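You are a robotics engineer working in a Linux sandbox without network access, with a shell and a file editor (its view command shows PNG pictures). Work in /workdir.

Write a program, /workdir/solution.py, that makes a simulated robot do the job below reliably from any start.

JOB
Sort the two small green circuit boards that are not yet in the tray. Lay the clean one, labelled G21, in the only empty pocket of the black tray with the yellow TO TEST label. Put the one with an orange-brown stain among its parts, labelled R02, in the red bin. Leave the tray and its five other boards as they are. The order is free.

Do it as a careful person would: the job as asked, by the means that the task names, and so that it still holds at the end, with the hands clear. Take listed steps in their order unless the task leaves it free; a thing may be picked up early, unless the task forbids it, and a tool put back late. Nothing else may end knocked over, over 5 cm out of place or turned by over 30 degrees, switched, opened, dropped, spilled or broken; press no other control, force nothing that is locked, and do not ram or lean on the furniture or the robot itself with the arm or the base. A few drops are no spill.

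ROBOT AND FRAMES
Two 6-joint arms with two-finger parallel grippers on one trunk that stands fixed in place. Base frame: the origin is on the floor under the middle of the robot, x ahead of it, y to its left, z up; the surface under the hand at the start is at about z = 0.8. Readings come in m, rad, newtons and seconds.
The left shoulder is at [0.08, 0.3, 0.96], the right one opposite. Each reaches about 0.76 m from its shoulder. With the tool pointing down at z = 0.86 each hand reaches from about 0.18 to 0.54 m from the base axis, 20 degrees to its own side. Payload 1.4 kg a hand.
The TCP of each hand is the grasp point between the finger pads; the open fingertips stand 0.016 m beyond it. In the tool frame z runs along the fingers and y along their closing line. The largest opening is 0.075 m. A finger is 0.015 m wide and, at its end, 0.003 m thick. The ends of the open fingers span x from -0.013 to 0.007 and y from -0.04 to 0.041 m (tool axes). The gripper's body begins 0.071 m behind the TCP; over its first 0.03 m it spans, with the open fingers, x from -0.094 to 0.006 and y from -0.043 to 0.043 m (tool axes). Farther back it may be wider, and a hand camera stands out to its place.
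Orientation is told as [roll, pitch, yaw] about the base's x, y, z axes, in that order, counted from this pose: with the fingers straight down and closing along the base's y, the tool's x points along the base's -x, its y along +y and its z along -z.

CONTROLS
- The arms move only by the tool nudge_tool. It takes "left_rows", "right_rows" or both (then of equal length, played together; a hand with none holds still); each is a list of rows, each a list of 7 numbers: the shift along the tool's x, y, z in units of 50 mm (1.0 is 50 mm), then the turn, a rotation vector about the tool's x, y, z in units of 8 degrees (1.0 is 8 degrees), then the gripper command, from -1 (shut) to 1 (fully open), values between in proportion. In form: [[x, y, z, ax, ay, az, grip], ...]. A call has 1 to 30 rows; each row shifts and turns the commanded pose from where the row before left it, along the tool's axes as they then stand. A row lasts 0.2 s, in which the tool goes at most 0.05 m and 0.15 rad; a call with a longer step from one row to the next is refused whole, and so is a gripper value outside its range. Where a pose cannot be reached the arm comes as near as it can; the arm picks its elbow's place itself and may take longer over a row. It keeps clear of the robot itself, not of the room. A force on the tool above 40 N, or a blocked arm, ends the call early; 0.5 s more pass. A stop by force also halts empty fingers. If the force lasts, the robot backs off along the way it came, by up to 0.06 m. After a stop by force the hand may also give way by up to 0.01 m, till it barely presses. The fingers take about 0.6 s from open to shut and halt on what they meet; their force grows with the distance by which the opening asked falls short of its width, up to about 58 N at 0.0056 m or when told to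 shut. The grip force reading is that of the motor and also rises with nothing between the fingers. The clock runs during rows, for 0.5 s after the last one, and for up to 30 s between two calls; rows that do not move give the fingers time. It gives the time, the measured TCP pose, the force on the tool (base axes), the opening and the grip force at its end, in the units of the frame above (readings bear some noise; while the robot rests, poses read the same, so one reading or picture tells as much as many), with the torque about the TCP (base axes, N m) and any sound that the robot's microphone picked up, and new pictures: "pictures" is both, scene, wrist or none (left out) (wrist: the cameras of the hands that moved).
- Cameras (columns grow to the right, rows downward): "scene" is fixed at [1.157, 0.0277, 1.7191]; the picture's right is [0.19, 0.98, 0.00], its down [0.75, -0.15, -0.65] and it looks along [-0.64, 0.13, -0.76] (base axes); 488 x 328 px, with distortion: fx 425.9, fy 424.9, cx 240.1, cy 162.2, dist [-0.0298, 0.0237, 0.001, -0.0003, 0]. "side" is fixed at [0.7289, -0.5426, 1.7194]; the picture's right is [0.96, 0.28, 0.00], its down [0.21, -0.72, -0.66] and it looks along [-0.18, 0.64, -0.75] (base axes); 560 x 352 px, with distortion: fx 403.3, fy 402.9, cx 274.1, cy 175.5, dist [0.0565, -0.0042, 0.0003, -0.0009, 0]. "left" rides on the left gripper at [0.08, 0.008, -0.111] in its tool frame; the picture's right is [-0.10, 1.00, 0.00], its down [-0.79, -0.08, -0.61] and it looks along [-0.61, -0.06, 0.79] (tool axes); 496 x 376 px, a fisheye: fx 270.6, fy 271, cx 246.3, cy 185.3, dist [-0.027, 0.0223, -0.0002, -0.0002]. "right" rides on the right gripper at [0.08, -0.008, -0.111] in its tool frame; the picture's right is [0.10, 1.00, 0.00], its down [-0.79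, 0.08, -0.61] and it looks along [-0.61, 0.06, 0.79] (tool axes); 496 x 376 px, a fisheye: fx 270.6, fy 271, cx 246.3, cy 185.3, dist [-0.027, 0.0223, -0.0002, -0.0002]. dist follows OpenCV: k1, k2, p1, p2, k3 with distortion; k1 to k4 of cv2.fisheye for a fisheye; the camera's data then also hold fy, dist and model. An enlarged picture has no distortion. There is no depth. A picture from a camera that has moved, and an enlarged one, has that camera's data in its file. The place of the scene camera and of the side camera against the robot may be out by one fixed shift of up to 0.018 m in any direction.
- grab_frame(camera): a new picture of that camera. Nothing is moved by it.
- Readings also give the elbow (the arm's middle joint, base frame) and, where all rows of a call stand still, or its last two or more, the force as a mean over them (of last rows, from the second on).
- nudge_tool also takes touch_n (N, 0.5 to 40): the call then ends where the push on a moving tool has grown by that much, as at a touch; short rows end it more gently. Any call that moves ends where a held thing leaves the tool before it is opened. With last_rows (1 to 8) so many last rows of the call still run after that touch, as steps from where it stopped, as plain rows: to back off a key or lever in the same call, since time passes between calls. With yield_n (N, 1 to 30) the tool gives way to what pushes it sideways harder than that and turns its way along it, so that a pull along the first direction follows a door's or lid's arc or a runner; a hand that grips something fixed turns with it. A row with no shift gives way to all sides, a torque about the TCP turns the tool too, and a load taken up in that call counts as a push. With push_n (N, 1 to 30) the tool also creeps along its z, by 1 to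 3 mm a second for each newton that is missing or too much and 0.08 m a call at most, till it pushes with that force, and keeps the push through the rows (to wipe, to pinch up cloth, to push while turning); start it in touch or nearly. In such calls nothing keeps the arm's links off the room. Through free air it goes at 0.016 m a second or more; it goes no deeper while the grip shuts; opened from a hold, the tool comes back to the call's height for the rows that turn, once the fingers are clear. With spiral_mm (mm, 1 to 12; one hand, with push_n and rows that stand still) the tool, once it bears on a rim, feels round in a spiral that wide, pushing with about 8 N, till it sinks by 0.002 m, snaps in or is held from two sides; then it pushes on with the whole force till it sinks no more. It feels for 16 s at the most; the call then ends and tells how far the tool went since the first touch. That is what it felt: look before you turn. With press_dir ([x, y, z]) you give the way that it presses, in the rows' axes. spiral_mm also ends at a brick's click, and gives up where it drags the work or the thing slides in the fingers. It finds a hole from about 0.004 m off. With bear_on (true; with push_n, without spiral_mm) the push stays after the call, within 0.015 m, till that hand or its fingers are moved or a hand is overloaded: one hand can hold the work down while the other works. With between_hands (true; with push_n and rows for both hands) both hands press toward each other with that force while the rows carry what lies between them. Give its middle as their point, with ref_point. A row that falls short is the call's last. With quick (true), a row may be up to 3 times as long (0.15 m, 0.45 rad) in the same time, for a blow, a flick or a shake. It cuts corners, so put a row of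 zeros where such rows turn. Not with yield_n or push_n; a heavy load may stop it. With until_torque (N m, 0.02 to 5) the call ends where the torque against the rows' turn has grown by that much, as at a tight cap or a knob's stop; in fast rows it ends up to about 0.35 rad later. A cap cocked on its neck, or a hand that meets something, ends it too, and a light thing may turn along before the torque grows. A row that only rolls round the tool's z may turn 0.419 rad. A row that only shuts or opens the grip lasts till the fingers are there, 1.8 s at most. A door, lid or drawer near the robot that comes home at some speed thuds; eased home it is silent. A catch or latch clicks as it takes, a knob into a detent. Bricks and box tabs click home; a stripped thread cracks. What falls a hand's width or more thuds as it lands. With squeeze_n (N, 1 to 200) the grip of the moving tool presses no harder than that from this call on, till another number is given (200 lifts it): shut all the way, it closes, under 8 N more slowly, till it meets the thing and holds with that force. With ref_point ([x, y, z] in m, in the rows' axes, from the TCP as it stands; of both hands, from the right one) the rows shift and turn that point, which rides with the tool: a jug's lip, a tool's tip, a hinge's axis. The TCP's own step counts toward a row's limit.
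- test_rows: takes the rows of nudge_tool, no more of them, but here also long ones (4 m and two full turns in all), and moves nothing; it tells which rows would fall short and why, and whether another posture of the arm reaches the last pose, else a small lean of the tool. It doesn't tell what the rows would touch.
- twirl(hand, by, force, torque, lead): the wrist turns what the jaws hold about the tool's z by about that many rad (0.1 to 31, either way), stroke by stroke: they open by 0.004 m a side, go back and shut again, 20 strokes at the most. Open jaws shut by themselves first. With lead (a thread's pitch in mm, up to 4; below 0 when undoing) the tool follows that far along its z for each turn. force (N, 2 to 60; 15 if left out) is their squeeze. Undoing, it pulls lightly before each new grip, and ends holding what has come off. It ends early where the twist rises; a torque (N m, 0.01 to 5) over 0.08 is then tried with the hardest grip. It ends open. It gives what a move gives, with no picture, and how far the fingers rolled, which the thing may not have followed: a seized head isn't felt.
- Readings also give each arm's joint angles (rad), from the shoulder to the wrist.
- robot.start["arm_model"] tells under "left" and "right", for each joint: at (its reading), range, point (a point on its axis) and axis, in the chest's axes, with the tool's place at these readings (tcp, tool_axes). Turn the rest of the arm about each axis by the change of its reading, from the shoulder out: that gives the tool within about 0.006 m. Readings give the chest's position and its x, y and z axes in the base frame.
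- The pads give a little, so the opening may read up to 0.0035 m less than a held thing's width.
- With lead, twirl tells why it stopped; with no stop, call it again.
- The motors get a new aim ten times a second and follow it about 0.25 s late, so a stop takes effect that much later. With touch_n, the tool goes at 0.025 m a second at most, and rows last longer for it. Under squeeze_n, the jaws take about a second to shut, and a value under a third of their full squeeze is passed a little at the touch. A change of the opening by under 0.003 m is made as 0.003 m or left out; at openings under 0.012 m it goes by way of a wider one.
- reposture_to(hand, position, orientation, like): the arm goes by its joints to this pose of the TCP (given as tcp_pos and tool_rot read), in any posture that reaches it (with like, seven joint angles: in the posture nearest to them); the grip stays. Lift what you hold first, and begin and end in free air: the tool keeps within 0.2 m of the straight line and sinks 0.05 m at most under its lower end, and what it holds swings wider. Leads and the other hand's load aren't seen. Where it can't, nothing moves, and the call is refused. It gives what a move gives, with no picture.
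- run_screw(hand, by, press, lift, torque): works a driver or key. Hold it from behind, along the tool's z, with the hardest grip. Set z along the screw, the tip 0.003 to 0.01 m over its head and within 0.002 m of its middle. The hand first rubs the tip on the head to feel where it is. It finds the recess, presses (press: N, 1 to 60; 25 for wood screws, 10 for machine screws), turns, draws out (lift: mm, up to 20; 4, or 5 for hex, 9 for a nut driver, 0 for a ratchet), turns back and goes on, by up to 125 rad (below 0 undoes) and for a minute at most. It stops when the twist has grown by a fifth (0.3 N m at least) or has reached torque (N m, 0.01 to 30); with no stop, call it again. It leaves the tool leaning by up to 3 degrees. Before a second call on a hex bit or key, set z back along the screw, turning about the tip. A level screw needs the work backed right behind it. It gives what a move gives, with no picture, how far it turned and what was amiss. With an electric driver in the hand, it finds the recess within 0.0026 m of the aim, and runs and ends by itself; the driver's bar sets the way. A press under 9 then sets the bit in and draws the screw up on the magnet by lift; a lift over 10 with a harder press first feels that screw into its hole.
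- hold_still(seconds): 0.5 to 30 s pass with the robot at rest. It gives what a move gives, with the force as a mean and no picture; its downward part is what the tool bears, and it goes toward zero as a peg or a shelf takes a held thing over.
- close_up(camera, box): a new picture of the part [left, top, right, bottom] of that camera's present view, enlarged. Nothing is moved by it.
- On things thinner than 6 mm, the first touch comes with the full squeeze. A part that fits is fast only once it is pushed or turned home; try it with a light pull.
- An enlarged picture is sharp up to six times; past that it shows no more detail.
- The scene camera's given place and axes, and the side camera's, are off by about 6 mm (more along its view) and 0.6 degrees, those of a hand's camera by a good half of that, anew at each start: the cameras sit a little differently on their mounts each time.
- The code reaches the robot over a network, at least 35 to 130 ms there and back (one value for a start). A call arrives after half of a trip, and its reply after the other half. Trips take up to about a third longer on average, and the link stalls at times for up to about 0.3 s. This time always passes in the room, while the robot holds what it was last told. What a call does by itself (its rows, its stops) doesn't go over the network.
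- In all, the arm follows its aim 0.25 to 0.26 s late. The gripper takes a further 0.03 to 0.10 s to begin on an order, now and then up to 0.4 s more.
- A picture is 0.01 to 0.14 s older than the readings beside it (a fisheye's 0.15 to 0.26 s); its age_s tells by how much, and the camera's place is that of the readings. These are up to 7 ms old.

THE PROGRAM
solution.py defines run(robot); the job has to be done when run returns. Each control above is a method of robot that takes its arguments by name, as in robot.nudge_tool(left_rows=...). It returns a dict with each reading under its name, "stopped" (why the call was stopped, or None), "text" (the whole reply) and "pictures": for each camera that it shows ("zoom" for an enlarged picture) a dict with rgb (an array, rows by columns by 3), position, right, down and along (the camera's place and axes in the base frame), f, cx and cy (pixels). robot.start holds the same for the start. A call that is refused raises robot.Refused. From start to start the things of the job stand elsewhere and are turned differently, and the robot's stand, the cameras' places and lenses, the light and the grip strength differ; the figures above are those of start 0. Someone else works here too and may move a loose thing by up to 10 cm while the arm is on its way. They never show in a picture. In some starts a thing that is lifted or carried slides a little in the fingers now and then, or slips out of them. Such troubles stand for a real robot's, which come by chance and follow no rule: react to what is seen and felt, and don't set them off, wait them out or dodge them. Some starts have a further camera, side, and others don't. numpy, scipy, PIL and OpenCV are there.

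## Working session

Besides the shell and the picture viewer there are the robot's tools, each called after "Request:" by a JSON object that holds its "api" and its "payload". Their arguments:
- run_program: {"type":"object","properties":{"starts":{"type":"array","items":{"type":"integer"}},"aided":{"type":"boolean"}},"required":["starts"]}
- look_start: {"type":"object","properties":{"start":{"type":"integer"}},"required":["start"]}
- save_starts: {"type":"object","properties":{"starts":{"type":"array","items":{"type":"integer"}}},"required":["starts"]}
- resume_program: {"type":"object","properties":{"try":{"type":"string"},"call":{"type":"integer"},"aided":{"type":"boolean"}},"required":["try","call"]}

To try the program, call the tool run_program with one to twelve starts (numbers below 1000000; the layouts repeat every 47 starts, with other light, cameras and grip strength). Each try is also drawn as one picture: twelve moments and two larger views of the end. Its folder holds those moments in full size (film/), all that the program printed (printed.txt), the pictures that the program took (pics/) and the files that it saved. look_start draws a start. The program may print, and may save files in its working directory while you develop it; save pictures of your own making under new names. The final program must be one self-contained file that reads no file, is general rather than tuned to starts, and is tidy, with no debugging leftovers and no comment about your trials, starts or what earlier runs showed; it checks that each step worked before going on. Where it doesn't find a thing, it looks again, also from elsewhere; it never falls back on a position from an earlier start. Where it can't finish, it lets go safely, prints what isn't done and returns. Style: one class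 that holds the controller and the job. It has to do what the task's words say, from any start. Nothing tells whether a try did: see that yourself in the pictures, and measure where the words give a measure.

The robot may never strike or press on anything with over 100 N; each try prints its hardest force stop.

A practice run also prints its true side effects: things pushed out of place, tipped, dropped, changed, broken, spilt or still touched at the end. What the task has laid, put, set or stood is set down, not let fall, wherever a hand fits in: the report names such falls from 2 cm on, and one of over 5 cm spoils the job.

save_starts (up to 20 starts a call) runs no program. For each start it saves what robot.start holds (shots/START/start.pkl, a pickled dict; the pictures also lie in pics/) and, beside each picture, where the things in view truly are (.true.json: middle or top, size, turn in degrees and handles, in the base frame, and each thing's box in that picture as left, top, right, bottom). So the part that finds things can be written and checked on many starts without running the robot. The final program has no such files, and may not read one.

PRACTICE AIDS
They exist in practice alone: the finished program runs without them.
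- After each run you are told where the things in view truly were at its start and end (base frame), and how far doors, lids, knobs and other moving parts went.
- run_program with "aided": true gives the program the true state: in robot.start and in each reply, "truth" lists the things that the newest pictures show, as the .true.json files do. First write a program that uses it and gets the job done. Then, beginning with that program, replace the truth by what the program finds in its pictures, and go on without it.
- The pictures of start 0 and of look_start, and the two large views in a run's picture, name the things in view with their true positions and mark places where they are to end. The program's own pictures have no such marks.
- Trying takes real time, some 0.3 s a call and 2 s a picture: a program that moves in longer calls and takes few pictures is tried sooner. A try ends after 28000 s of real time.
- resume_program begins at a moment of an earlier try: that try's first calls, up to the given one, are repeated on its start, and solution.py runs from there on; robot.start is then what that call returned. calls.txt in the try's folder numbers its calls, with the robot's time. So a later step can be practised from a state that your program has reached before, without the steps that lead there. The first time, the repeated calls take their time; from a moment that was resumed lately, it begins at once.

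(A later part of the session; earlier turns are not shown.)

View /workdir/runs/008_start3/film.png

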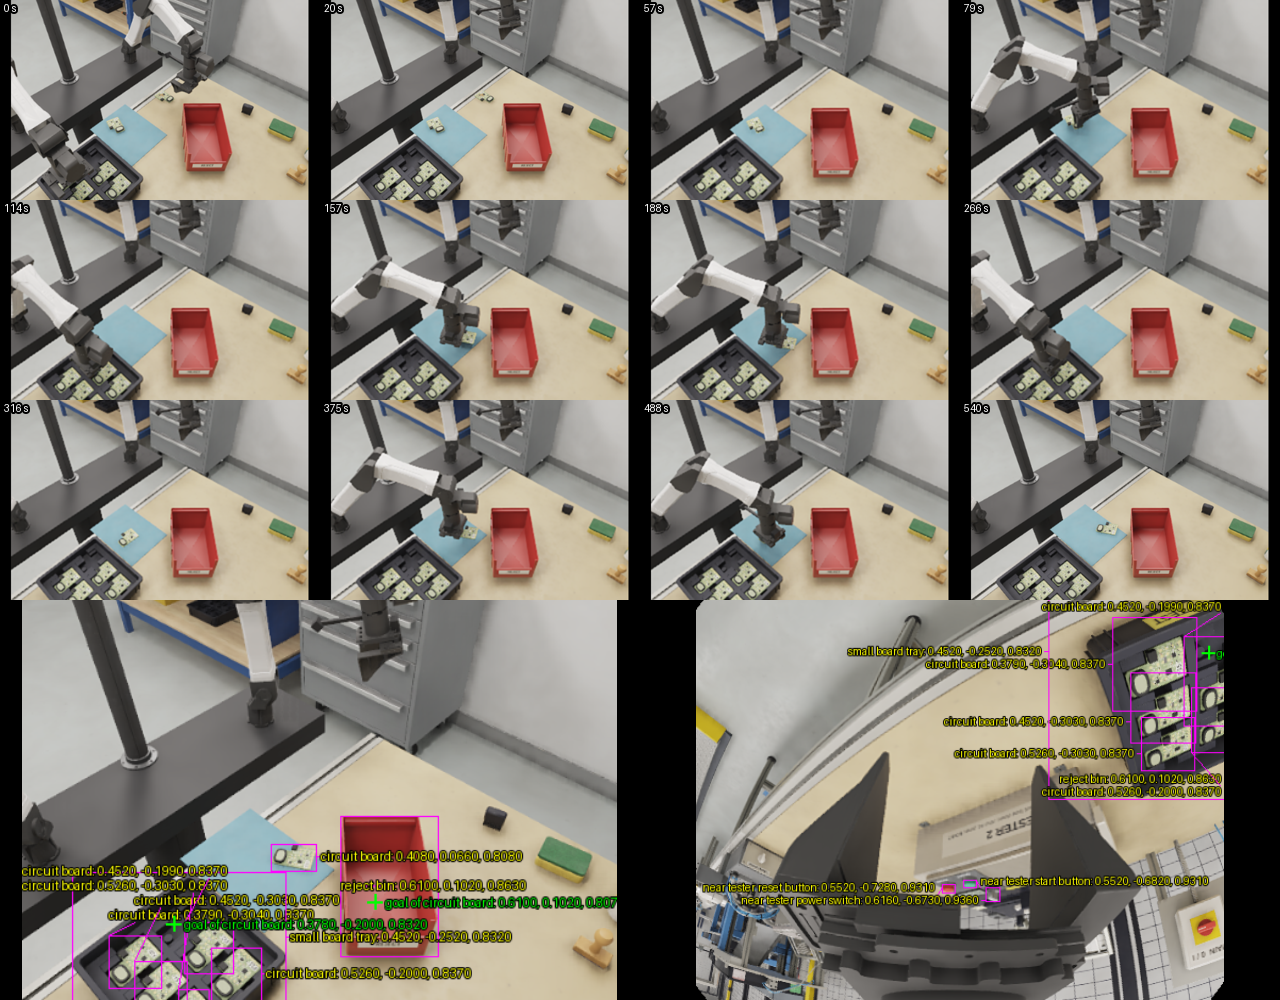

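```bash
cd /workdir; wc -l dev/sol.py; sed -n 1,420p dev/sol.py
```

```text
1234 dev/sol.py
"""Sort two loose circuit boards: the stained one into the red bin, the clean one into the tray.

The fixed cameras find things roughly; a hand's camera then guides each grasp, and the left hand's
camera watches the right hand lay the clean board into its pocket.

Lengths are in metres. Poses are 4x4 arrays, and most helpers also take stacks of them. A board's frame
lies in the middle of its top face, with x toward the connector and y toward the speaker.
"""
from collections import namedtuple

import cv2
import numpy as np
from numpy.linalg import inv, norm
from scipy.spatial.transform import Rotation

MM = 1e-3
HANDS = ('left', 'right')
BENCH = 0.8
HOVER = 0.05                    # height from which a hand comes down on its work
SKYLINE = BENCH + 0.14          # nothing within reach stands taller
SQUEEZE = 22
WIDEST = 0.075
LET_GO = 0.012                  # how much the jaws open to let go
BIN_SWING = 0.3                 # swing of the shoulder that takes a hand out of the bin
REGRIP = 3                      # what a further grip costs in a plan
STAIN = 0.06
SCAN = np.array([(x, y) for y in (0.3, 0.1, -0.1, -0.3) for x in (0.42, 0.62)])

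# The board: outline, black chips (x, y, half sizes, height) and speaker ring (x, y, half sizes).
FOOT = 4.5 * MM
OUTLINE = np.array([[-28, -42], [28, -42], [28, 10], [11, 10], [11, 42], [-28, 42]]) * MM
CHIPS = np.array([[-12, -16, 4, 4, .85], [8, -27, 3, 2.23, .8], [-19, 2, 2.5, 1.95, .85],
                  [20.4, 3.8, 7.2, 5.7, 5.1]]) * MM
RING = np.array([-8.42, 27.03, 17.38, 12.4]) * MM
RING_INSIDE = np.array([-8.43, 27.04, 13.28, 8.29]) * MM
RING_TOP = 4.8 * MM
CORNERS = np.c_[OUTLINE, np.zeros(6)]

# The tray has its boards' axes; its frame lies in the middle of the plane of their top faces.
SEAT = BENCH + 0.0365
PITCH = np.array([0.0739, 0.1035])
CELLS = np.array([[i * PITCH[0], j * PITCH[1], 0] for i in (-1, 0, 1) for j in (-.5, .5)])
TRAY_HALF, TRAY_RIM, TRAY_WALL = np.array([0.1335, 0.129]), 0.028, 0.012

# The bin's frame lies in the middle of its base; the low end is at -y.
BIN_HALF, BIN_TOP, BIN_LIP, BIN_FLOOR = np.array([0.075, 0.1175]), 0.125, 0.068, 0.004

# The arm: joint ranges, and balls (x, y, z, radius) that enclose a finger and the rest of the hand.
JOINT_LOW = np.array([-2.583, -1.536, 0.035, -1.536, 0.035, -2.059])
JOINT_HIGH = np.array([3.019, 2.059, 3.054, 1.536, 3.107, 2.059])
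FINGER = np.array([[0, 1.5, 10, 6], [0, 2, 0, 7], [-11, 2, 0, 7], [-2, 3, -14, 9], [-22, 2, -14, 9],
                   [-4, 6, -31, 12], [-24, 4, -31, 12], [-43, 3, -32, 10], [-6, 12, -53, 14],
                   [-32, 10, -53, 14], [-58, 6, -52, 14], [-81, 4, -58, 14]]) * MM
PALM = np.array([[x, y, -77, 14] for x in (-82, -57, -31, -6) for y in (-34, -11, 11, 34)]
                + [[-44, 0, z, 31] for z in (-108, -135, -165)]
                + [[-82, 0, -96, 18], [82, -7, -118, 19], [82, 7, -118, 19],
                   [52, 0, -125, 11], [30, 0, -131, 11], [5, 0, -137, 11]]) * MM
WRIST = np.array([[-35, 0, 74, 36], [-66, 0, 74, 36], [0, 0, 40, 40], [0, 0, 0, 46]]) * MM
FOREARM = np.array([[-60, 0, 185, 40], [-55, 0, 125, 40], [-45, 0, 65, 45], [0, 0, 0, 55]]) * MM
LOAD = np.array([[x, y, 0, 5] for x in (-24, 0, 24) for y in (-38, -13, 13, 38)]) * MM

Grip = namedtuple('Grip', 'pose width opening cost lean')


# ---------------------------------------------------------------- geometry

def pose(place=(0, 0, 0), turn=(0, 0, 0)):
    place, turn = np.broadcast_arrays(np.asarray(place, float), np.asarray(turn, float))
    out = np.zeros(place.shape[:-1] + (4, 4))
    out[..., :3, :3] = Rotation.from_rotvec(turn.reshape(-1, 3).copy()).as_matrix().reshape(turn.shape + (3,))
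    out[..., :3, 3] = place
    out[..., 3, 3] = 1
    return out


def about(axis, angle):
    return pose(turn=np.multiply.outer(angle, np.eye(3)['xyz'.index(axis)]))


def raised(frame, height):
    return pose((0, 0, height)) @ frame


def moved(frame, step):
    """The frame shifted by step[:3] and turned about its own origin by step[3:], both in the outer axes."""
    out = pose(turn=step[..., 3:]) @ frame
    out[..., :3, 3] = frame[..., :3, 3] + step[..., :3]
    return out


def step_between(start, end):
    turn = Rotation.from_matrix(end[..., :3, :3] @ np.swapaxes(start[..., :3, :3], -1, -2)).as_rotvec()
    return np.concatenate([end[..., :3, 3] - start[..., :3, 3], turn], -1)


def near(first, second, distance, degrees):
    step = step_between(first, second)
    return norm(step[:3]) < distance and norm(step[3:]) < np.radians(degrees)


def placed(frame, points):
    return np.asarray(points) @ np.swapaxes(frame[..., :3, :3], -1, -2) + frame[..., None, :3, 3]


def heading(frame):
    return np.arctan2(frame[..., 1, 0] - frame[..., 0, 1], frame[..., 0, 0] + frame[..., 1, 1])


def tilt(frame):
    return np.arccos(np.clip(frame[..., 2, 2], -1, 1))


def level(frame, z):
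    return pose((*frame[:2, 3], z), (0, 0, heading(frame)))


def rigid_fit(model, seen):
    """The pose that lays the model's points best on the seen ones."""
    turn = Rotation.align_vectors(seen - seen.mean(0), model - model.mean(0))[0]
    return pose(seen.mean(0) - turn.apply(model.mean(0)), turn.as_rotvec())


def box(frame, low, high):
    return frame @ pose(np.add(low, high) / 2), np.subtract(high, low) / 2


def box_distance(points, obstacle):
    frame, half = obstacle
    out = np.abs((points - frame[:3, 3]) @ frame[:3, :3]) - half
    return norm(np.maximum(out, 0), axis=-1) + np.minimum(out.max(-1), 0)


def lack(value, wanted, scale):
    """A cost that grows as the value falls short of what is wanted."""
    return (np.maximum(wanted - value, 0) / scale) ** 2


# ---------------------------------------------------------------- arms

def other(hand):
    return 'left' if hand == 'right' else 'right'


def links(hand, q):
    """The frames of forearm, wrist and tool at the joint angles q."""
    side = -1 if hand == 'left' else 1
    upper = pose((.06, -.3 * side, .96)) @ about('z', side * q[..., 0]) @ pose((.02, 0, 0)) @ about('y', q[..., 1])
    forearm = upper @ pose((0, 0, .264)) @ about('y', q[..., 2])
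    wrist = forearm @ pose((-.06, 0, .245)) @ about('y', q[..., 3])
    tool = (wrist @ pose((0, 0, .074)) @ about('x', side * (q[..., 4] - np.pi / 2))
            @ about('z', side * q[..., 5]) @ pose((.044, 0, .1663)))
    return forearm, wrist, tool


def joints(hand, tool):
    """Joint angles for a tool pose, the reach left to spare, and the least room left in a joint's range."""
    side = -1 if hand == 'left' else 1
    centre = placed(tool, [[-.044, 0, -.1663]])[..., 0, :] - (.06, -.3 * side, .96)
    bearing = np.arctan2(centre[..., 1], centre[..., 0])
    axes = about('z', -bearing) @ tool
    pitch = np.arctan2(axes[..., 0, 2], axes[..., 2, 2]) % (2 * np.pi)
    out = norm(centre[..., :2], axis=-1) - .02 - .074 * np.sin(pitch)
    up = centre[..., 2] - .074 * np.cos(pitch)
    upper, lower, span = .264, np.hypot(.06, .245), np.hypot(out, up)
    bend = np.arccos(np.clip((span ** 2 - upper ** 2 - lower ** 2) / (2 * upper * lower), -1, 0.98))
    shoulder = np.arctan2(out, up) - np.arctan2(lower * np.sin(bend), upper + lower * np.cos(bend))
    elbow = bend + np.arctan2(.06, .245)
    q = np.stack([side * bearing, shoulder, elbow, pitch - shoulder - elbow,
                  np.pi / 2 - side * np.arcsin(np.clip(axes[..., 1, 2], -1, 1)),
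                  side * np.arctan2(axes[..., 1, 0], axes[..., 1, 1])], -1)
    room = np.minimum(q - JOINT_LOW, JOINT_HIGH - q).min(-1)
    return np.clip(q, JOINT_LOW, JOINT_HIGH), upper + lower - span - 0.003, room


def lifted(q, angle):
    """The posture with the whole arm swung up about the shoulder."""
    return q - np.multiply.outer(angle, np.eye(6)[1])


def body(hand, q, gap, load=None):
    """Centres and radii of the balls that enclose the arm; the held board's and the fingers' come last."""
    forearm, wrist, tool = links(hand, q)
    finger = FINGER + (0, gap / 2, 0, 0)
    parts = [(forearm, FOREARM), (wrist, WRIST), (tool, PALM), (tool, finger), (tool, finger * (1, -1, 1, 1))]
    if load is not None:
        parts.append((tool @ load, LOAD))
    return (np.concatenate([placed(frame, balls[:, :3]) for frame, balls in parts], -2),
            np.concatenate([balls[:, 3] for _, balls in parts]))


def finger_shapes(gap):
    """Convex pieces that make up the lower part of both fingers, in the tool frame."""
    cuts = [(16, -5, 3), (3, -16, 5.5), (-11, -26, 7.6), (-45, -70, 22)]
    rings = [np.array([[6, 0, z], [6, thick, z], [front, 0, z], [front, 3, z]]) * MM for z, front, thick in cuts]
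    return [(np.r_[low, high] + (0, gap / 2, 0)) * (1, side, 1) for low, high in zip(rings, rings[1:])
            for side in (-1, 1)]


def grips(point, turns, width, opening, cost):
    """Tool poses in the board's frame that put the lowest edge of the fingertips at the point."""
    return [Grip(pose(np.multiply(point, MM), (0, 0, turn)) @ about('x', np.pi) @ about('y', -lean)
                 @ pose((-np.clip(lean / 0.3, -1, 1) * 5.5 * MM, 0, -16 * MM)),
                 width, opening, cost + (lean / 0.6) ** 2 + lack(0.7, lean, 0.1), lean)
            for turn in turns for lean in np.radians(np.arange(-20, 51, 5))]


SPEAKER_GRIPS = grips((-8.4, 27, 0), (0, np.pi), 0.0245, 0.038, 0.5)
GRIPS = (SPEAKER_GRIPS + grips((0, -3, -4.5), (np.pi / 2, -np.pi / 2), 0.0555, 0.073, 0)
         + grips((0, -32, -4.5), (np.pi / 2, -np.pi / 2), 0.0555, 0.073, 2)
         + grips((-8.5, 28, -4.5), (np.pi / 2, -np.pi / 2), 0.0385, 0.056, 2))
PARKED = {'left': pose((0.25, 0.47, 1.02), (0, 0, 0.7)) @ about('y', np.pi - 0.2),
          'right': pose((0.25, -0.47, 1.02), (0, 0, -0.7)) @ about('y', np.pi - 0.2)}
WORKSPACE = pose((0.57, 0, BENCH + 0.015)), (0.37, 0.55)


# ---------------------------------------------------------------- pictures

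def camera_pose(raw):
    frame = pose(raw['position'])
    frame[:3, :3] = Rotation.from_matrix(np.transpose([raw['right'], raw['down'], raw['along']])).as_matrix()
    return frame


def project(picture, points):
    x, y, z = np.moveaxis((points - picture['pose'][:3, 3]) @ picture['pose'][:3, :3], -1, 0)
    k = picture.get('dist')
    if picture.get('model') == 'fisheye':
        radius = np.hypot(x, y) + 1e-12
        angle = np.arctan2(radius, z)
        scale = angle * np.polyval([*k[::-1], 1], angle ** 2) / radius
        u, v = x * scale, y * scale
    else:
        u, v = x / np.maximum(z, 1e-3), y / np.maximum(z, 1e-3)
        if picture.get('model') == 'radial':
            r2 = np.minimum(u * u + v * v, 1.5)
            scale = np.polyval([k[4], k[1], k[0], 1], r2)
            u, v = (u * scale + 2 * k[2] * u * v + k[3] * (r2 + 2 * u * u),
                    v * scale + k[2] * (r2 + 2 * v * v) + 2 * k[3] * u * v)
    return np.stack([picture['cx'] + picture['f'] * u, picture['cy'] + picture.get('fy', picture['f']) * v], -1)


def within(picture, pixels, border=0):
    size = np.array(picture['rgb'].shape[1::-1])
    return ((pixels >= border) & (pixels <= size - 1 - border)).all(-1)


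def sample(image, pixels, method=cv2.INTER_LINEAR):
    return cv2.remap(image, pixels.astype(np.float32), None, method, borderMode=cv2.BORDER_REPLICATE)


def painted(shape, polygons):
    """A mask of the convex hulls of the given sets of pixels."""
    mask = np.zeros(shape[:2], np.uint8)
    for polygon in polygons:
        cv2.fillConvexPoly(mask, cv2.convexHull(np.round(np.clip(polygon, -2e4, 2e4) * 16).astype(np.int32)), 1, shift=4)
    return mask


def behind_fingers(picture, tool, gap, margin=3):
    """The picture with what the fingers at that tool pose cover marked as hidden."""
    mask = painted(picture['hidden'].shape, [project(picture, placed(tool, shape)) for shape in finger_shapes(gap)])
    return dict(picture, hidden=picture['hidden'] | cv2.dilate(mask, np.ones((2 * margin + 1,) * 2)))


def plan_view(picture, image, plane, half, cell):
    """The image as it lies on the plane, and which part of that the picture shows."""
    nx, ny = (int(h / cell) for h in half)
    points = placed(plane, np.stack(np.meshgrid(np.arange(-nx, nx + 1), np.arange(-ny, ny + 1), 0), -1)[:, :, 0] * cell)
    pixels = project(picture, points)
    blur = 0.4 * cell * picture['f'] / norm(picture['pose'][:3, 3] - plane[:3, 3])
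    if blur > 0.5:
        image = cv2.GaussianBlur(image, (0, 0), blur)
    return sample(image, pixels), within(picture, pixels) & (sample(picture['hidden'], pixels) == 0)


def onto_height(picture, frame, z):
    """The level pose at height z that the camera sees in the same direction as the frame."""
    eye = picture['pose'][:3, 3]
    return pose(eye + (frame[:3, 3] - eye) * (z - eye[2]) / (frame[2, 3] - eye[2]), (0, 0, heading(frame)))


def find_edges(picture, points, outward, along, reach):
    """Near each point the strongest dark-to-light edge: its pixel, its normal and whether it counts."""
    pixels = project(picture, points)
    normal = (project(picture, points + 1e-4 * along) - pixels)[:, ::-1] * (1, -1)
    normal /= norm(normal, axis=1, keepdims=True)
    normal *= np.sign(((project(picture, points + 1e-4 * outward) - pixels) * normal).sum(1, keepdims=True))
    steps = np.arange(-reach - 2, reach + 2.01, 0.125)
    profile = sample(picture['smooth'], pixels[:, None] + steps[:, None] * normal[:, None], cv2.INTER_CUBIC)
    rise = profile[:, 16:] - profile[:, :-16]
    best, strength = rise.argmax(1), rise.max(1)
    edges = pixels + steps[best + 8][:, None] * normal
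    valid = (strength > max(0.5, 0.3 * np.percentile(strength, 80))) & (best > 0) & (best < rise.shape[1] - 1)
    return edges, normal, valid


def refine(misfit, valid, scale, spread, start):
    """Robust least squares for the parameters of misfit, each expected within its spread of zero."""
    x, prior = np.array(start, float), np.diag(1 / np.square(spread))
    for _ in range(5):
        error = misfit(x)
        slope = np.stack([(misfit(x + 1e-5 * unit) - error) / 1e-5 for unit in np.eye(len(x))], 1)
        weight = valid / (2 * scale * (1 + (error / scale) ** 2)) ** 2
        x -= np.linalg.solve(slope.T @ (weight[:, None] * slope) + prior, slope.T @ (weight * error) + prior @ x)
    return x


def chip_edge(chip):
    along, one = np.linspace(-.6, .6, 5), np.ones(5)
    unit = np.r_[np.c_[one, along], np.c_[-one, along], np.c_[along, one], np.c_[along, -one]]
    return chip[:2] + unit * chip[2:4], np.trunc(unit)


def ring_edge(ring):
    angle = (np.arange(36) + .5) * np.pi / 18
    unit = np.c_[np.cos(angle), np.sin(angle)]
    unit /= norm(unit, 2.9, axis=1, keepdims=True)
    outward = np.sign(unit) * np.abs(unit) ** 1.9 / ring[2:]
    return ring[:2] + unit * ring[2:], outward / norm(outward, axis=1, keepdims=True)


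def board_edges():
    """Points on the edges of the black parts, the way to the light side, and the edges' foot and top."""
    inside, outward = ring_edge(RING_INSIDE)
    parts = [(*chip_edge(chip), 0, chip[4]) for chip in CHIPS]
    parts += [(*ring_edge(RING), 0, RING_TOP), (inside, -outward, RING_TOP - 0.3 * MM, RING_TOP)]
    return (np.concatenate([part[0] for part in parts]), np.concatenate([part[1] for part in parts]),
            np.concatenate([[part[2:]] * len(part[0]) for part in parts]))


EDGE_POINTS, EDGE_NORMALS, EDGE_HEIGHTS = board_edges()


def board_pattern(yaw, slant, cell):
    """A plan view of the board's black parts, seen at a slant, and the mask of the board."""
    half = int(0.054 / cell)
    size, turn = (4 * (2 * half + 1),) * 2, about('z', yaw)[:2, :2]

    def pixels(points, height=0):
        return ((points @ turn.T + slant * height) / cell + half + .5) * 4 - .5

    def shrunk(mask):
        return cv2.resize(mask.astype(np.float32), None, fx=.25, fy=.25, interpolation=cv2.INTER_AREA)

    square = np.array([[1, 1], [1, -1], [-1, -1], [-1, 1]])
    parts = [(chip[:2] + square * chip[2:4], chip[4]) for chip in CHIPS] + [(ring_edge(RING)[0], RING_TOP)]
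    black = painted(size, [np.r_[pixels(points), pixels(points, height)] for points, height in parts])
    board = painted(size, [pixels(.96 * OUTLINE[[0, 1, 2, 3]]), pixels(.96 * OUTLINE[[0, 3, 4, 5]])]) | black
    black[painted(size, [pixels(ring_edge(RING_INSIDE)[0], RING_TOP)]) > 0] = 0
    return cv2.GaussianBlur(1 - shrunk(black), (0, 0), .8), (shrunk(board) > .6).astype(np.float32)


def search_boards(picture, plane, half, turn=180, cell=1.5 * MM, count=1):
    """The best matches (score, pose) of the board on the plane, turned by up to so many degrees."""
    rim = int(0.054 / cell)
    view, shown = plan_view(picture, picture['grey'], plane, np.add(half, (rim + .01) * cell), cell)
    shown = shown.astype(np.float32)
    view = cv2.GaussianBlur(view, (0, 0), .7)
    view = (view - view.mean()) * shown
    eye = (inv(plane) @ picture['pose'])[:3, 3]
    yaws = np.radians(np.linspace(-turn, turn, 2 * int(np.ceil(turn / 9)) + 1))
    scores = []
    for yaw in yaws:
        pattern, mask = board_pattern(yaw, -eye[:2] / eye[2], cell)
        n, v, vv, p, pp, vp = (cv2.matchTemplate(image, kernel * mask, cv2.TM_CCORR) for image, kernel in (
            (shown, 1), (view, 1), (view ** 2, 1), (shown, pattern), (shown, pattern ** 2), (view, pattern)))
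        n = np.maximum(n, 1)
        whole = mask.sum() * pattern[mask > 0].var()
        scores.append((vp - v * p / n) / np.sqrt((np.maximum(vv - v * v / n, 0) + mask.sum() / 4)
                                                 * np.maximum(pp - p * p / n, 0.85 * whole)) * (n > mask.sum() / 2))
    scores = np.array(scores)
    best, matches = scores.max(0), []
    for _ in range(count):
        row, column = np.unravel_index(best.argmax(), best.shape)
        place = (np.array([column, row]) - (np.array(best.shape[::-1]) - 1) / 2) * cell
        matches.append((best[row, column], plane @ pose((*place, 0), (0, 0, yaws[scores[:, row, column].argmax()]))))
        cv2.circle(best, (int(column), int(row)), int(0.035 / cell), 0, -1)
    return matches


def fit_board(picture, guess):
    """The pose that lays the board's edges on the picture's, and the share of them that agree."""
    outward = np.c_[EDGE_NORMALS, np.zeros(len(EDGE_NORMALS))]
    step, board = np.zeros(6), guess
    for reach in np.array([3, 2, 1.2, .8]) * MM:
        eye = (inv(board) @ picture['pose'])[:3, 3]
        facing = ((eye[:2] - EDGE_POINTS) * EDGE_NORMALS).sum(1) > 0
        model = np.c_[EDGE_POINTS, np.where(facing, *EDGE_HEIGHTS.T)]
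        scale = picture['f'] / norm(eye)
        edges, normal, valid = find_edges(picture, placed(board, model), outward @ board[:3, :3].T,
                                          np.cross((0, 0, 1), outward) @ board[:3, :3].T, reach * scale)
        pixels = project(picture, placed(board, model))
        shown = within(picture, pixels, 3) & (sample(picture['hidden'], pixels[None])[0] == 0)
        valid &= shown

        def misfit(x):
            return ((project(picture, placed(moved(guess, x), model)) - edges) * normal).sum(1)

        step = refine(misfit, valid, max(reach * scale / 5, .35), (.03, .03, .03, .15, .15, .3), step)
        board = moved(guess, step)
    agree = valid & (np.abs(misfit(step)) < max(.7, .3 * MM * scale))
    return board, agree.sum() / max(shown.sum(), 0.6 * len(shown))


def find_board(picture, guess, distance, turn):
    """The pose of the board within so far and so many degrees of the guess, or None."""
    board, share = fit_board(picture, search_boards(picture, guess, (distance, distance), turn)[0][1])
    for _ in range(2):
        if 0.2 < share < 0.8:
            board, share = max((board, share), fit_board(picture, board), key=lambda fit: fit[1])
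    note('find', share=share)  #DBG
    return board if share > 0.5 else None


def stain_strength(picture, board):
    """How much redder than the rest of the board its reddest patch is."""
    rgb = picture['rgb'].astype(np.float32) + 10
    view, shown = plan_view(picture, np.log(rgb[..., 0] / rgb[..., 1]), board @ pose((0, -.016, 0)), (.022, .021), MM)
    if not shown.any():
        return 0
```

```bash
cd /workdir; sed -n 420,830p dev/sol.py
```

```text
        return 0
    return cv2.GaussianBlur((view - np.median(view[shown])) * shown, (0, 0), 4).max()


def lies_in_tray(picture, board):
    """Whether the board has the black tray all round it."""
    view, shown = plan_view(picture, picture['grey'], board, (.04, .052), 2 * MM)
    border = np.ones_like(shown)
    border[3:-3, 3:-3] = False
    return np.percentile(view[border], 70) < 0.84 * np.median(view[8:-8, 8:-8])


def tray_layout(boards):
    """The tray's pose and the index of its empty cell if the boards fill five of its cells, else None."""
    for first in boards:
        for cell in CELLS:
            places = placed(pose(cell) @ inv(first), [board[:3, 3] for board in boards])
            filled = {i: board for board, place in zip(boards, places) for i in range(len(CELLS))
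                      if norm((place - CELLS[i])[:2]) < 0.02 and near(first, board, 1, 15)}
            if len(filled) == len(CELLS) - 1:
                return tray_pose(filled), (set(range(len(CELLS))) - set(filled)).pop()
    return None


def tray_pose(filled):
    return rigid_fit(np.concatenate([CELLS[i] + CORNERS for i in filled]),
                     np.concatenate([placed(board, CORNERS) for board in filled.values()]))


def redness(picture):
    return np.log(cv2.GaussianBlur(picture['rgb'], (0, 0), .6) + 8.) @ (1, -1.5, .5) > 0.27


def bin_outline(picture, frame):
    x, y = BIN_HALF
    faces = [[(i * x, j * y, z) for j in (-1, 1) for z in (0, BIN_TOP)] for i in (-1, 1)]
    faces += [[(i * x, y, z) for i in (-1, 1) for z in (0, BIN_TOP)],
              [(i * x, j * y, z) for i in (-1, 1) for j in (-1, 1) for z in (0, BIN_LIP)]]
    return painted(picture['rgb'].shape, [project(picture, placed(frame, face)) for face in faces]) > 0


def fit_bin(picture, known=None):
    """The red bin's pose and how clearly its low end shows; None if it is not seen, or still at the known pose."""
    plane = pose((0.6, 0, BENCH + BIN_TOP / 2))
    red = redness(picture)
    view, shown = plan_view(picture, red.astype(np.float32), plane, (.4, .6), 5 * MM)
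    _, _, stats, centres = cv2.connectedComponentsWithStats(((view > .5) & shown).astype(np.uint8))
    if len(stats) < 2 or stats[1:, cv2.CC_STAT_AREA].max() < 500:
        return None
    centre = plane[:2, 3] + (centres[1 + stats[1:, cv2.CC_STAT_AREA].argmax()] - np.array(view.shape[::-1]) // 2) * 5 * MM
    weight = np.where(red, 1, -0.4) / red.sum()

    def score(x):
        return weight[bin_outline(picture, pose((x[0], x[1], BENCH), (0, 0, x[2] * 8)))].sum()

    def climbed(x, sizes):
        best = score(x)
        for size in sizes:
            while True:
                trials = x + size * (np.indices((3, 3, 3)).reshape(3, -1).T - 1)
                scores = [score(trial) for trial in trials]
                if max(scores) <= best:
                    break
                best, x = max(scores), trials[np.argmax(scores)]
        return best, x

    rough = max((climbed(np.r_[centre, yaw / 8], (.016, .008)) for yaw in np.arange(6) * np.pi / 6),
                key=lambda fit: fit[0])[1]
    (best, x), (flipped, _) = sorted((climbed(rough + (0, 0, flip / 8), (.004, .002, .001)) for flip in (0, np.pi)),
                                   key=lambda fit: -fit[0])
    note('bin', best=best, flipped=flipped)  #DBG
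    if best < 0.6 or known is not None and best < score((*known[:2, 3], heading(known) / 8)) + 0.1:
        return None
    return pose((x[0], x[1], BENCH), (0, 0, x[2] * 8)), best - flipped


def green_area(picture, frame):
    """How much of what shows in the mouth of the bin at that pose is a board's green."""
    x, y = BIN_HALF - 0.01
    mouth = placed(frame, [(i * x, j * y, BIN_TOP if j > 0 else BIN_LIP) for i in (-1, 1) for j in (-1, 1)])
    red, green, blue = np.moveaxis(cv2.GaussianBlur(picture['rgb'], (0, 0), 2).astype(float), -1, 0)
    pixels = (green > 0.85 * red) & (green > 1.15 * blue) & (painted(green.shape, [project(picture, mouth)]) > 0)
    return pixels.sum() * (norm(picture['pose'][:3, 3] - frame[:3, 3]) / picture['f']) ** 2


def finger_edges(gap):
    """Points on the fingers' outlines as their own camera sees them, the way out, and the way along."""
    points = []
    for side in (-1, 1):
        for back in np.r_[3:24:3, 29:60:4]:
            slope = 0.177 if back < 26 else 0.419
            out = gap / 2 / MM + np.interp(back, (0, 26, 60), (2.95, 7.55, 21.8))
            points.append([(6, side * out, 15.3 - back), (0, side, slope), (0, side * slope, -1)])
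        for back in np.r_[3:46:3]:
            front = np.interp(back, (0, 12, 26, 46), (-4.4, -15.4, -24.7, -37.4))
            points.append([(front, side * gap / 2 / MM, 15.3 - back), (0, -side, 0), (-.93, 0, -1)])
        for out in (1.1, 1.4, 1.7):
            points.append([(6, side * (gap / 2 / MM + out), 16.1), (0, 0, 1), (0, 1, 0)])
    points = np.array(points, float)
    return points[:, 0] * MM, points[:, 1], points[:, 2]


def fit_fingers(picture, gap):
    """How far from their due place the fingers appear (tool axes), and the share of their edges that agree."""
    points, outward, along = finger_edges(gap)
    axes = picture['tool'][:3, :3].T
    shift = np.zeros(3)
    for reach in (18, 12, 8, 5, 3, 3):
        edges, normal, valid = find_edges(picture, placed(picture['tool'], points + shift), outward @ axes,
                                          along @ axes, reach)

        def misfit(x):
            return ((project(picture, placed(picture['tool'], points + x)) - edges) * normal).sum(1)

        shift = refine(misfit, valid, max(reach / 6, .4), (.005, .005, .005), shift)
    return shift, (valid & (np.abs(misfit(shift)) < 1)).mean()


class BoardSorter:
    """The controller and the job. A step that fails raises RuntimeError; its part of the job then starts afresh."""

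    def __init__(self, robot):
        self.robot = robot
        self.state = robot.start
        self.lenses = robot.start['pictures']
        self.fixed = [camera for camera in self.lenses if camera not in HANDS]
        self.random = np.random.default_rng(0)
        self.command = {hand: self.tool(hand) for hand in HANDS}
        self.opening = dict.fromkeys(HANDS, WIDEST)
        self.grip = dict.fromkeys(HANDS)
        self.load = dict.fromkeys(HANDS)        # the held board's pose in the tool frame
        self.mount = {hand: inv(self.tool(hand)) @ camera_pose(self.lenses[hand]) for hand in HANDS}
        self.correction = {camera: np.zeros(3) for camera in self.lenses}
        self.trust = dict.fromkeys(self.lenses, 0.05)
        self.overview = {}                      # each fixed camera's latest picture with the arms out of the way
        self.bins = {}                          # by camera: the bin's pose, and how clearly its low end showed
        self.tray = self.empty_cell = None
        self.last_seen = {}                     # by stained or not: where that board last was
        self.front = np.inf                     # the bench is known to reach at least this near

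    # ------------------------------------------------------------ moving

    def tool(self, hand):
        turn = Rotation.from_euler('xyz', self.state[hand + '_tool_rot']).as_rotvec()
        return pose(self.state[hand + '_tcp_pos'], turn) @ about('y', np.pi)

    def gap(self, hand):
        return self.state[hand + '_finger_gap']

    def posture(self, hand):
        return joints(hand, self.command[hand])[0]

    def rows(self, hand, path):
        """Rows that lead from the commanded pose along the joint path, and the pose after each."""
        path = np.r_[[self.posture(hand)], path]
        dense = np.linspace(path[:-1], path[1:], 6, axis=1).reshape(-1, 6)
        tools = links(hand, dense)[2]
        steps = step_between(tools[:-1], tools[1:])
        effort = np.r_[0, np.cumsum(np.maximum(norm(steps[:, :3], axis=1) / .025, norm(steps[:, 3:], axis=1) / .11) + 1e-6)]
        marks = np.linspace(0, effort[-1], int(effort[-1]) + 2)[1:]
        tools = links(hand, np.transpose([np.interp(marks, effort, angle) for angle in dense.T]))[2]
        steps = step_between(np.eye(4), inv(np.r_[[self.command[hand]], tools[:-1]]) @ tools)
        jaws = np.full(len(steps), 2 * self.opening[hand] / WIDEST - 1)
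        return np.c_[steps[:, :3] / 0.05, steps[:, 3:] / np.radians(8), jaws].tolist(), tools

    def send(self, hand, rows, end):
        self.state = self.robot.nudge_tool(**{hand + '_rows': rows}, squeeze_n=SQUEEZE, pictures='none')
        stop = self.state['stopped'] or ('out of reach' in self.state['text'] and 'out of reach')
        self.command[hand] = self.tool(hand) if stop or not near(self.tool(hand), end, 0.035, 15) else end
        if self.load[hand] is not None:
            self.last_seen[self.stained] = self.tool(hand) @ self.load[hand]
            if self.gap(hand) < self.grip[hand].width - 0.005:
                self.load[hand] = None
                raise RuntimeError('the board slipped out of the fingers')
        if stop:
            note('stop', text=[l for l in self.state['text'].split('\n') if not l.startswith(('left_', 'right_', 'chest', 'clock'))])  #DBG
            raise RuntimeError(f'the {hand} arm stopped: {stop}')

    def follow(self, hand, path):
        rows, tools = self.rows(hand, path)
        for first in range(0, len(rows), 30):
            self.send(hand, rows[first:first + 30], tools[first:first + 30][-1])

    def shift(self, hand, step):
        self.follow(hand, [joints(hand, moved(self.command[hand], np.asarray(step, float)))[0]])

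    def rise(self, hand, height):
        self.shift(hand, (0, 0, height, 0, 0, 0))

    def settle(self, hand, target, tries=5):
        """Lead the soft arm until its readings show the target pose."""
        for attempt in range(tries):
            if near(self.tool(hand), target, 0.8 * MM, 0.5):
                break
            step = step_between(self.tool(hand), target)
            if attempt and not near(self.command[hand], target, 0.015, 7):
                break
            self.shift(hand, step)
        note('settle', n=attempt, err=step_between(self.tool(hand), target), lead=step_between(self.tool(hand), self.command[hand]))  #DBG

    def set_jaws(self, hand, opening):
        self.opening[hand] = min(opening, WIDEST)
        self.send(hand, [[0] * 6 + [2 * self.opening[hand] / WIDEST - 1]] * 2, self.command[hand])

    # ------------------------------------------------------------ planning

    def bin(self):
        """The bin's pose from all cameras that saw it, and whether it is certain which end is the low one."""
        frames = np.array([frame for frame, _ in self.bins.values()])
        weights = [self.trust[camera] for camera in self.bins]
        yaw = np.angle(np.average(np.exp(2j * heading(frames)), weights=weights)) / 2
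        vote = np.cos(heading(frames) - yaw) @ [clarity for _, clarity in self.bins.values()]
        place = np.average(frames[:, :3, 3], 0, weights)
        return pose(place, (0, 0, yaw + np.pi * (vote < 0))), abs(vote) > 0.015

    def pocket(self):
        return self.tray @ pose(CELLS[self.empty_cell])

    def walls(self):
        """What stands up from the bench, as boxes, and the beam that bears the arms."""
        boxes = [box(np.eye(4), (-0.1, -0.43, 0.7), (0.145, 0.43, 0.885))]

        def enclose(frame, half, thickness, tops):
            for (axis, side), top in zip(((1, -1), (1, 1), (0, -1), (0, 1)), tops):
                low, high = -half.copy(), half.copy()
                low[axis], high[axis] = sorted((side * half[axis], side * (half[axis] - thickness)))
                boxes.append(box(frame, (*low, -0.1), (*high, top)))

        if self.bins:
            frame, certain = self.bin()
            enclose(frame, BIN_HALF, 0.007, (BIN_LIP if certain else BIN_TOP, BIN_TOP, BIN_TOP, BIN_TOP))
        if self.tray is not None:
            enclose(self.tray, TRAY_HALF, TRAY_WALL, [TRAY_RIM] * 4)
            boxes.append(box(np.eye(4), (0.2, -1, 0), (1.2, self.tray[1, 3] - 0.22, SKYLINE)))
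        return boxes

    def clearance(self, hand, q, gap, load=None, floor=BENCH):
        """For each posture: the least distance from walls and the other arm, and each ball's height over the ground."""
        centres, radii = body(hand, q, gap, load)
        distance = np.min([box_distance(centres, wall) for wall in self.walls()], 0)
        balls, sizes = self.other_arm(hand)
        if not near(self.command[other(hand)], PARKED[other(hand)], 0.03, 15):
            apart = np.sqrt(np.abs((centres ** 2).sum(-1)[..., None] + (balls ** 2).sum(-1) - 2 * centres @ balls.T))
            distance = np.minimum(distance, (apart - sizes).min(-1) - 0.025)
        height = centres[..., 2] - floor
        if self.tray is not None:
            height = np.minimum(height, box_distance(centres, box(self.tray, (*-TRAY_HALF, -.1), (*TRAY_HALF, 0))))
        return (distance - radii).min(-1), height - radii

    def other_arm(self, hand):
        hand = other(hand)
        return body(hand, joints(hand, self.tool(hand))[0], self.gap(hand))

    def ways(self, hand, goal):
        """Joint paths to the goal: the shortest one, and those that swing the tool round the vertical."""
        start, end = self.command[hand], links(hand, goal)[2]
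        share = np.linspace(0, 1, 30)
        yield np.linspace(self.posture(hand), goal, len(share))
        pivot = np.eye(4) if self.load[hand] is None else self.load[hand]
        start, end = start @ pivot, end @ pivot
        yaw = heading(end @ inv(start))
        for turn in (yaw, yaw - np.copysign(2 * np.pi, yaw)):
            rest = step_between(moved(start, np.array([0, 0, 0, 0, 0, turn])), end)
            rest[3:] = about('z', -turn)[:3, :3] @ rest[3:]
            tools = moved(moved(start, np.outer(share, rest)), np.outer(share, (0, 0, 0, 0, 0, turn))) @ inv(pivot)
            way = joints(hand, tools)[0]
            if np.abs(np.diff(way, axis=0)).max() < 0.5:
                yield way

    def travel(self, hand, goal, floor=BENCH):
        """Go to the goal posture, no higher than it takes to keep clear of everything."""
        swings, ramp = (0, .05, .1, .17, .25, .35, .5), np.linspace(0, 1, 7)
        paths = np.array([np.r_[lifted(way[0], first * ramp), lifted(way, np.linspace(first, last, len(way))),
                                lifted(way[-1], last * ramp[::-1])]
                          for way in self.ways(hand, goal) for first in swings for last in swings])
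        load = self.load[hand]
        distance, height = self.clearance(hand, paths, self.gap(hand), load, floor)
        room = np.minimum(distance, height.min(-1))
        tools = links(hand, paths)[2]
        length = np.abs(np.diff(paths, axis=1)).max(-1)
        strain = 1 + lack(room, 0.03, 0.005)
        if load is not None:
            board = tools @ load
            strain += (tilt(board) / 0.3) ** 2 + lack(board[..., 0, 3], self.front, 0.02)
        cost = (strain[:, 1:] * length).sum(1)
        safe = (room.min(1) > np.minimum(room[:, [0, -1]].min(1) - 0.004, 0.008)) & (paths >= JOINT_LOW).all((1, 2))
        for index in [i for i in np.argsort(cost) if safe[i]][:12]:
            note('travel', hand=hand, way=index // 49, swing=(swings[index % 49 // 7], swings[index % 7]), room=room[index].min(), cost=cost[index])  #DBG
            return self.follow(hand, paths[index])
        raise RuntimeError(f'no clear way for the {hand} arm')

    def park(self, hand):
        if not near(self.command[hand], PARKED[hand], 0.02, 10):
            self.travel(hand, joints(hand, PARKED[hand])[0])

    def best_posture(self, hand, centre, spread, cost):
        """Search tool poses round the centre for the posture that costs least."""
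        def total(tools):
            q, reach, room = joints(hand, tools)
            out = np.full(room.shape, np.inf)
            able = (reach > 0) & (room > 0.05)
            out[able] = cost(q[able], tools[able]) + lack(reach[able], 0.015, 0.006) + lack(room[able], 0.15, 0.06)
            return out

        q = self.random.uniform(JOINT_LOW, JOINT_HIGH, (60000, 6))
        q[:, 0] = joints(hand, pose(centre) @ about('y', np.pi))[0][0] + self.random.normal(size=len(q)) * 0.3
        tools = links(hand, q)[2]
        tools = tools[np.argsort(norm(tools[:, :3, 3] - centre, axis=1) / spread + tools[:, 2, 2])[:2500]]
        tools = tools[np.argsort(total(tools))[:24]]
        for size in np.geomspace(0.04, 0.0015, 28):
            steps = self.random.normal(size=(len(tools), 36, 6)) * size * (1, 1, 1, 7, 7, 7)
            steps[:, 0] = 0
            trials = moved(tools[:, None], steps * (self.random.random(steps.shape) < 0.6))
            costs = total(trials)
            order = np.argsort(costs.min(1))[:max(5, len(tools) - 1)]
            tools = trials[order, costs.argmin(1)[order]]
        note('posture', cost=costs.min(), q=joints(hand, tools[0])[0])  #DBG
        return joints(hand, tools[0])[0]

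    def viewpoint(self, hand, points, sizes, distance, floor):
        """A posture from which the hand's camera looks down on the points, with so much room round each."""
        balls, radii = self.other_arm(hand)
        middle = np.average(points, 0)

        def cost(q, tools):
            cameras = tools @ self.mount[hand]
            eyes = cameras[:, :3, 3]
            own, own_radii = body(hand, q, self.gap(hand))
            rays = points - eyes[:, None]
            ranges = norm(rays, axis=-1)
            blocks = np.concatenate([own, np.broadcast_to(balls, own.shape)], 1) - eyes[:, None]
            along = rays @ np.swapaxes(blocks, 1, 2) / ranges[..., None]
            aside = np.sqrt(np.abs((blocks ** 2).sum(-1)[:, None] - along ** 2)) - np.r_[own_radii, radii]
            share = along / ranges[..., None]
            free = np.where((along > 0.04) & (share < 1), aside / np.maximum(share, .05), 1).min(-1)
            x, y, z = np.moveaxis(rays @ cameras[:, :3, :3], -1, 0)
            border = np.minimum(0.85 - np.abs(np.arctan2(x, z)), 0.63 - np.abs(np.arctan2(y, z))) * ranges
            span = norm(eyes - middle, axis=1)
            slant = np.arccos((eyes[:, 2] - middle[2]) / span)
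            apart, height = self.clearance(hand, q, self.gap(hand), floor=floor)
            return (3 * (lack(np.maximum(free, 0), sizes, 0.6 * sizes) + lack(border, sizes, 0.02)).mean(1)
                    + ((span - distance) / 0.1) ** 2 + (slant / 0.5) ** 2
                    + lack(np.minimum(apart, height.min(-1)), 0.035, 0.006))

        return self.best_posture(hand, middle + (0, 0, 0.2), 0.1, cost)

    def grip_costs(self, hand, boards, grips):
        """How awkward each grip is on each board pose; infinite where the arm cannot make it."""
        costs = np.full((len(boards), len(grips)), np.inf)
        for column, grip in enumerate(grips):
            q, reach, room = joints(hand, np.array([raised(boards @ grip.pose, height) for height in (0, HOVER)]))
            reach, room = reach[0], room.min(0)
            able = np.flatnonzero((reach > 0.003) & (room > 0.07))
            if len(able):
                apart, height = self.clearance(hand, q[:, able], grip.opening)
                apart = np.minimum(apart, height[..., :-2 * len(FINGER)].min(-1)).min(0)
                cost = grip.cost + lack(reach[able], .04, .014) + lack(room[able], .3, .12) + lack(apart, .025, .009)
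                costs[able, column] = np.where(apart > 0.003, cost, np.inf)
        return costs

    def free_places(self, board):
        """Poses in which the board could lie on the bare bench, and how little each one is liked."""
        plane, cell = pose((0.5, 0.05, BENCH + FOOT)), 0.01
        grid = placed(plane, np.stack(np.meshgrid(np.arange(-25, 26), np.arange(-35, 36), 0), -1)[:, :, 0] * cell)
        here = norm(grid[..., :2] - board[:2, 3], axis=-1) < 0.07
        bare = here.copy()
        for picture in self.overview.values():
            view, shown = plan_view(picture, picture['grey'], plane, (.255, .355), cell)
            bare |= shown & (view > 0.8 * np.percentile(view[shown], 70))
        room = cv2.distanceTransform(bare.astype(np.uint8), cv2.DIST_L2, 3) * cell
        for wall in self.walls():
            room = np.minimum(room, box_distance(grid, wall))
        if self.tray is not None:
            room = np.minimum(room, box_distance(grid, box(self.tray, (*-TRAY_HALF, -.1), (*TRAY_HALF, 0))))
        grid, room = grid[::4, ::4].reshape(-1, 3), room[::4, ::4].ravel()
        cost = lack(room, 0.09, 0.02) + lack(grid[:, 0], self.front + 0.06, 0.03) + norm(grid - board[:3, 3], axis=1) * 4
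        usable = (room > 0.06) & (grid[:, 0] > self.front) & (np.abs(grid[:, 1]) < 0.22)
        yaws = np.radians(np.arange(0, 360, 20))
        places = pose(grid[usable, None], np.outer(yaws, (0, 0, 1))).reshape(-1, 4, 4)
        return places, np.repeat(cost[usable], len(yaws))

    def plan_clean(self, board):
        """The hand and grip to take the clean board with, and a place to lay it first if it needs another grip."""
        seating = np.full(len(GRIPS), np.inf)
        seating[:len(SPEAKER_GRIPS)] = self.grip_costs('right', self.pocket()[None], SPEAKER_GRIPS)[0]
        if seating.min() == np.inf:
            raise RuntimeError('the pocket is out of reach')
        taking = {hand: self.grip_costs(hand, board[None], GRIPS)[0] for hand in HANDS}
        direct = taking['right'] + seating
        plans = [(direct.min(), 'right', GRIPS[direct.argmin()], None)]
        places, dislike = self.free_places(board)
        if direct.min() > seating.min() + REGRIP and len(places):
            laying = {hand: self.grip_costs(hand, places, GRIPS) for hand in HANDS}
            onward = (laying['right'] + seating).min(1) + dislike + REGRIP
            for hand in HANDS:
                further = (laying[hand] + onward[:, None]).min(0)
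                onward = np.minimum(onward, (laying[hand] + further).min(1) + dislike + REGRIP)
            for hand in HANDS:
                total = taking[hand] + laying[hand] + onward[:, None]
                place, grip = np.unravel_index(total.argmin(), total.shape)
                plans.append((total.min(), hand, GRIPS[grip], places[place]))
        cost, hand, grip, place = min(plans, key=lambda plan: plan[0])
        note('plan', costs=[plan[0] for plan in plans], hand=hand, grip=describe(grip), place=place, n=len(places))  #DBG
        if cost == np.inf:
            raise RuntimeError('no grip reaches the clean board')
        return hand, grip, place

    def release_posture(self, hand):
        """The posture that holds the board lowest in the bin, with a clear way in and out."""
        frame, load = self.bin()[0], self.load[hand]
```

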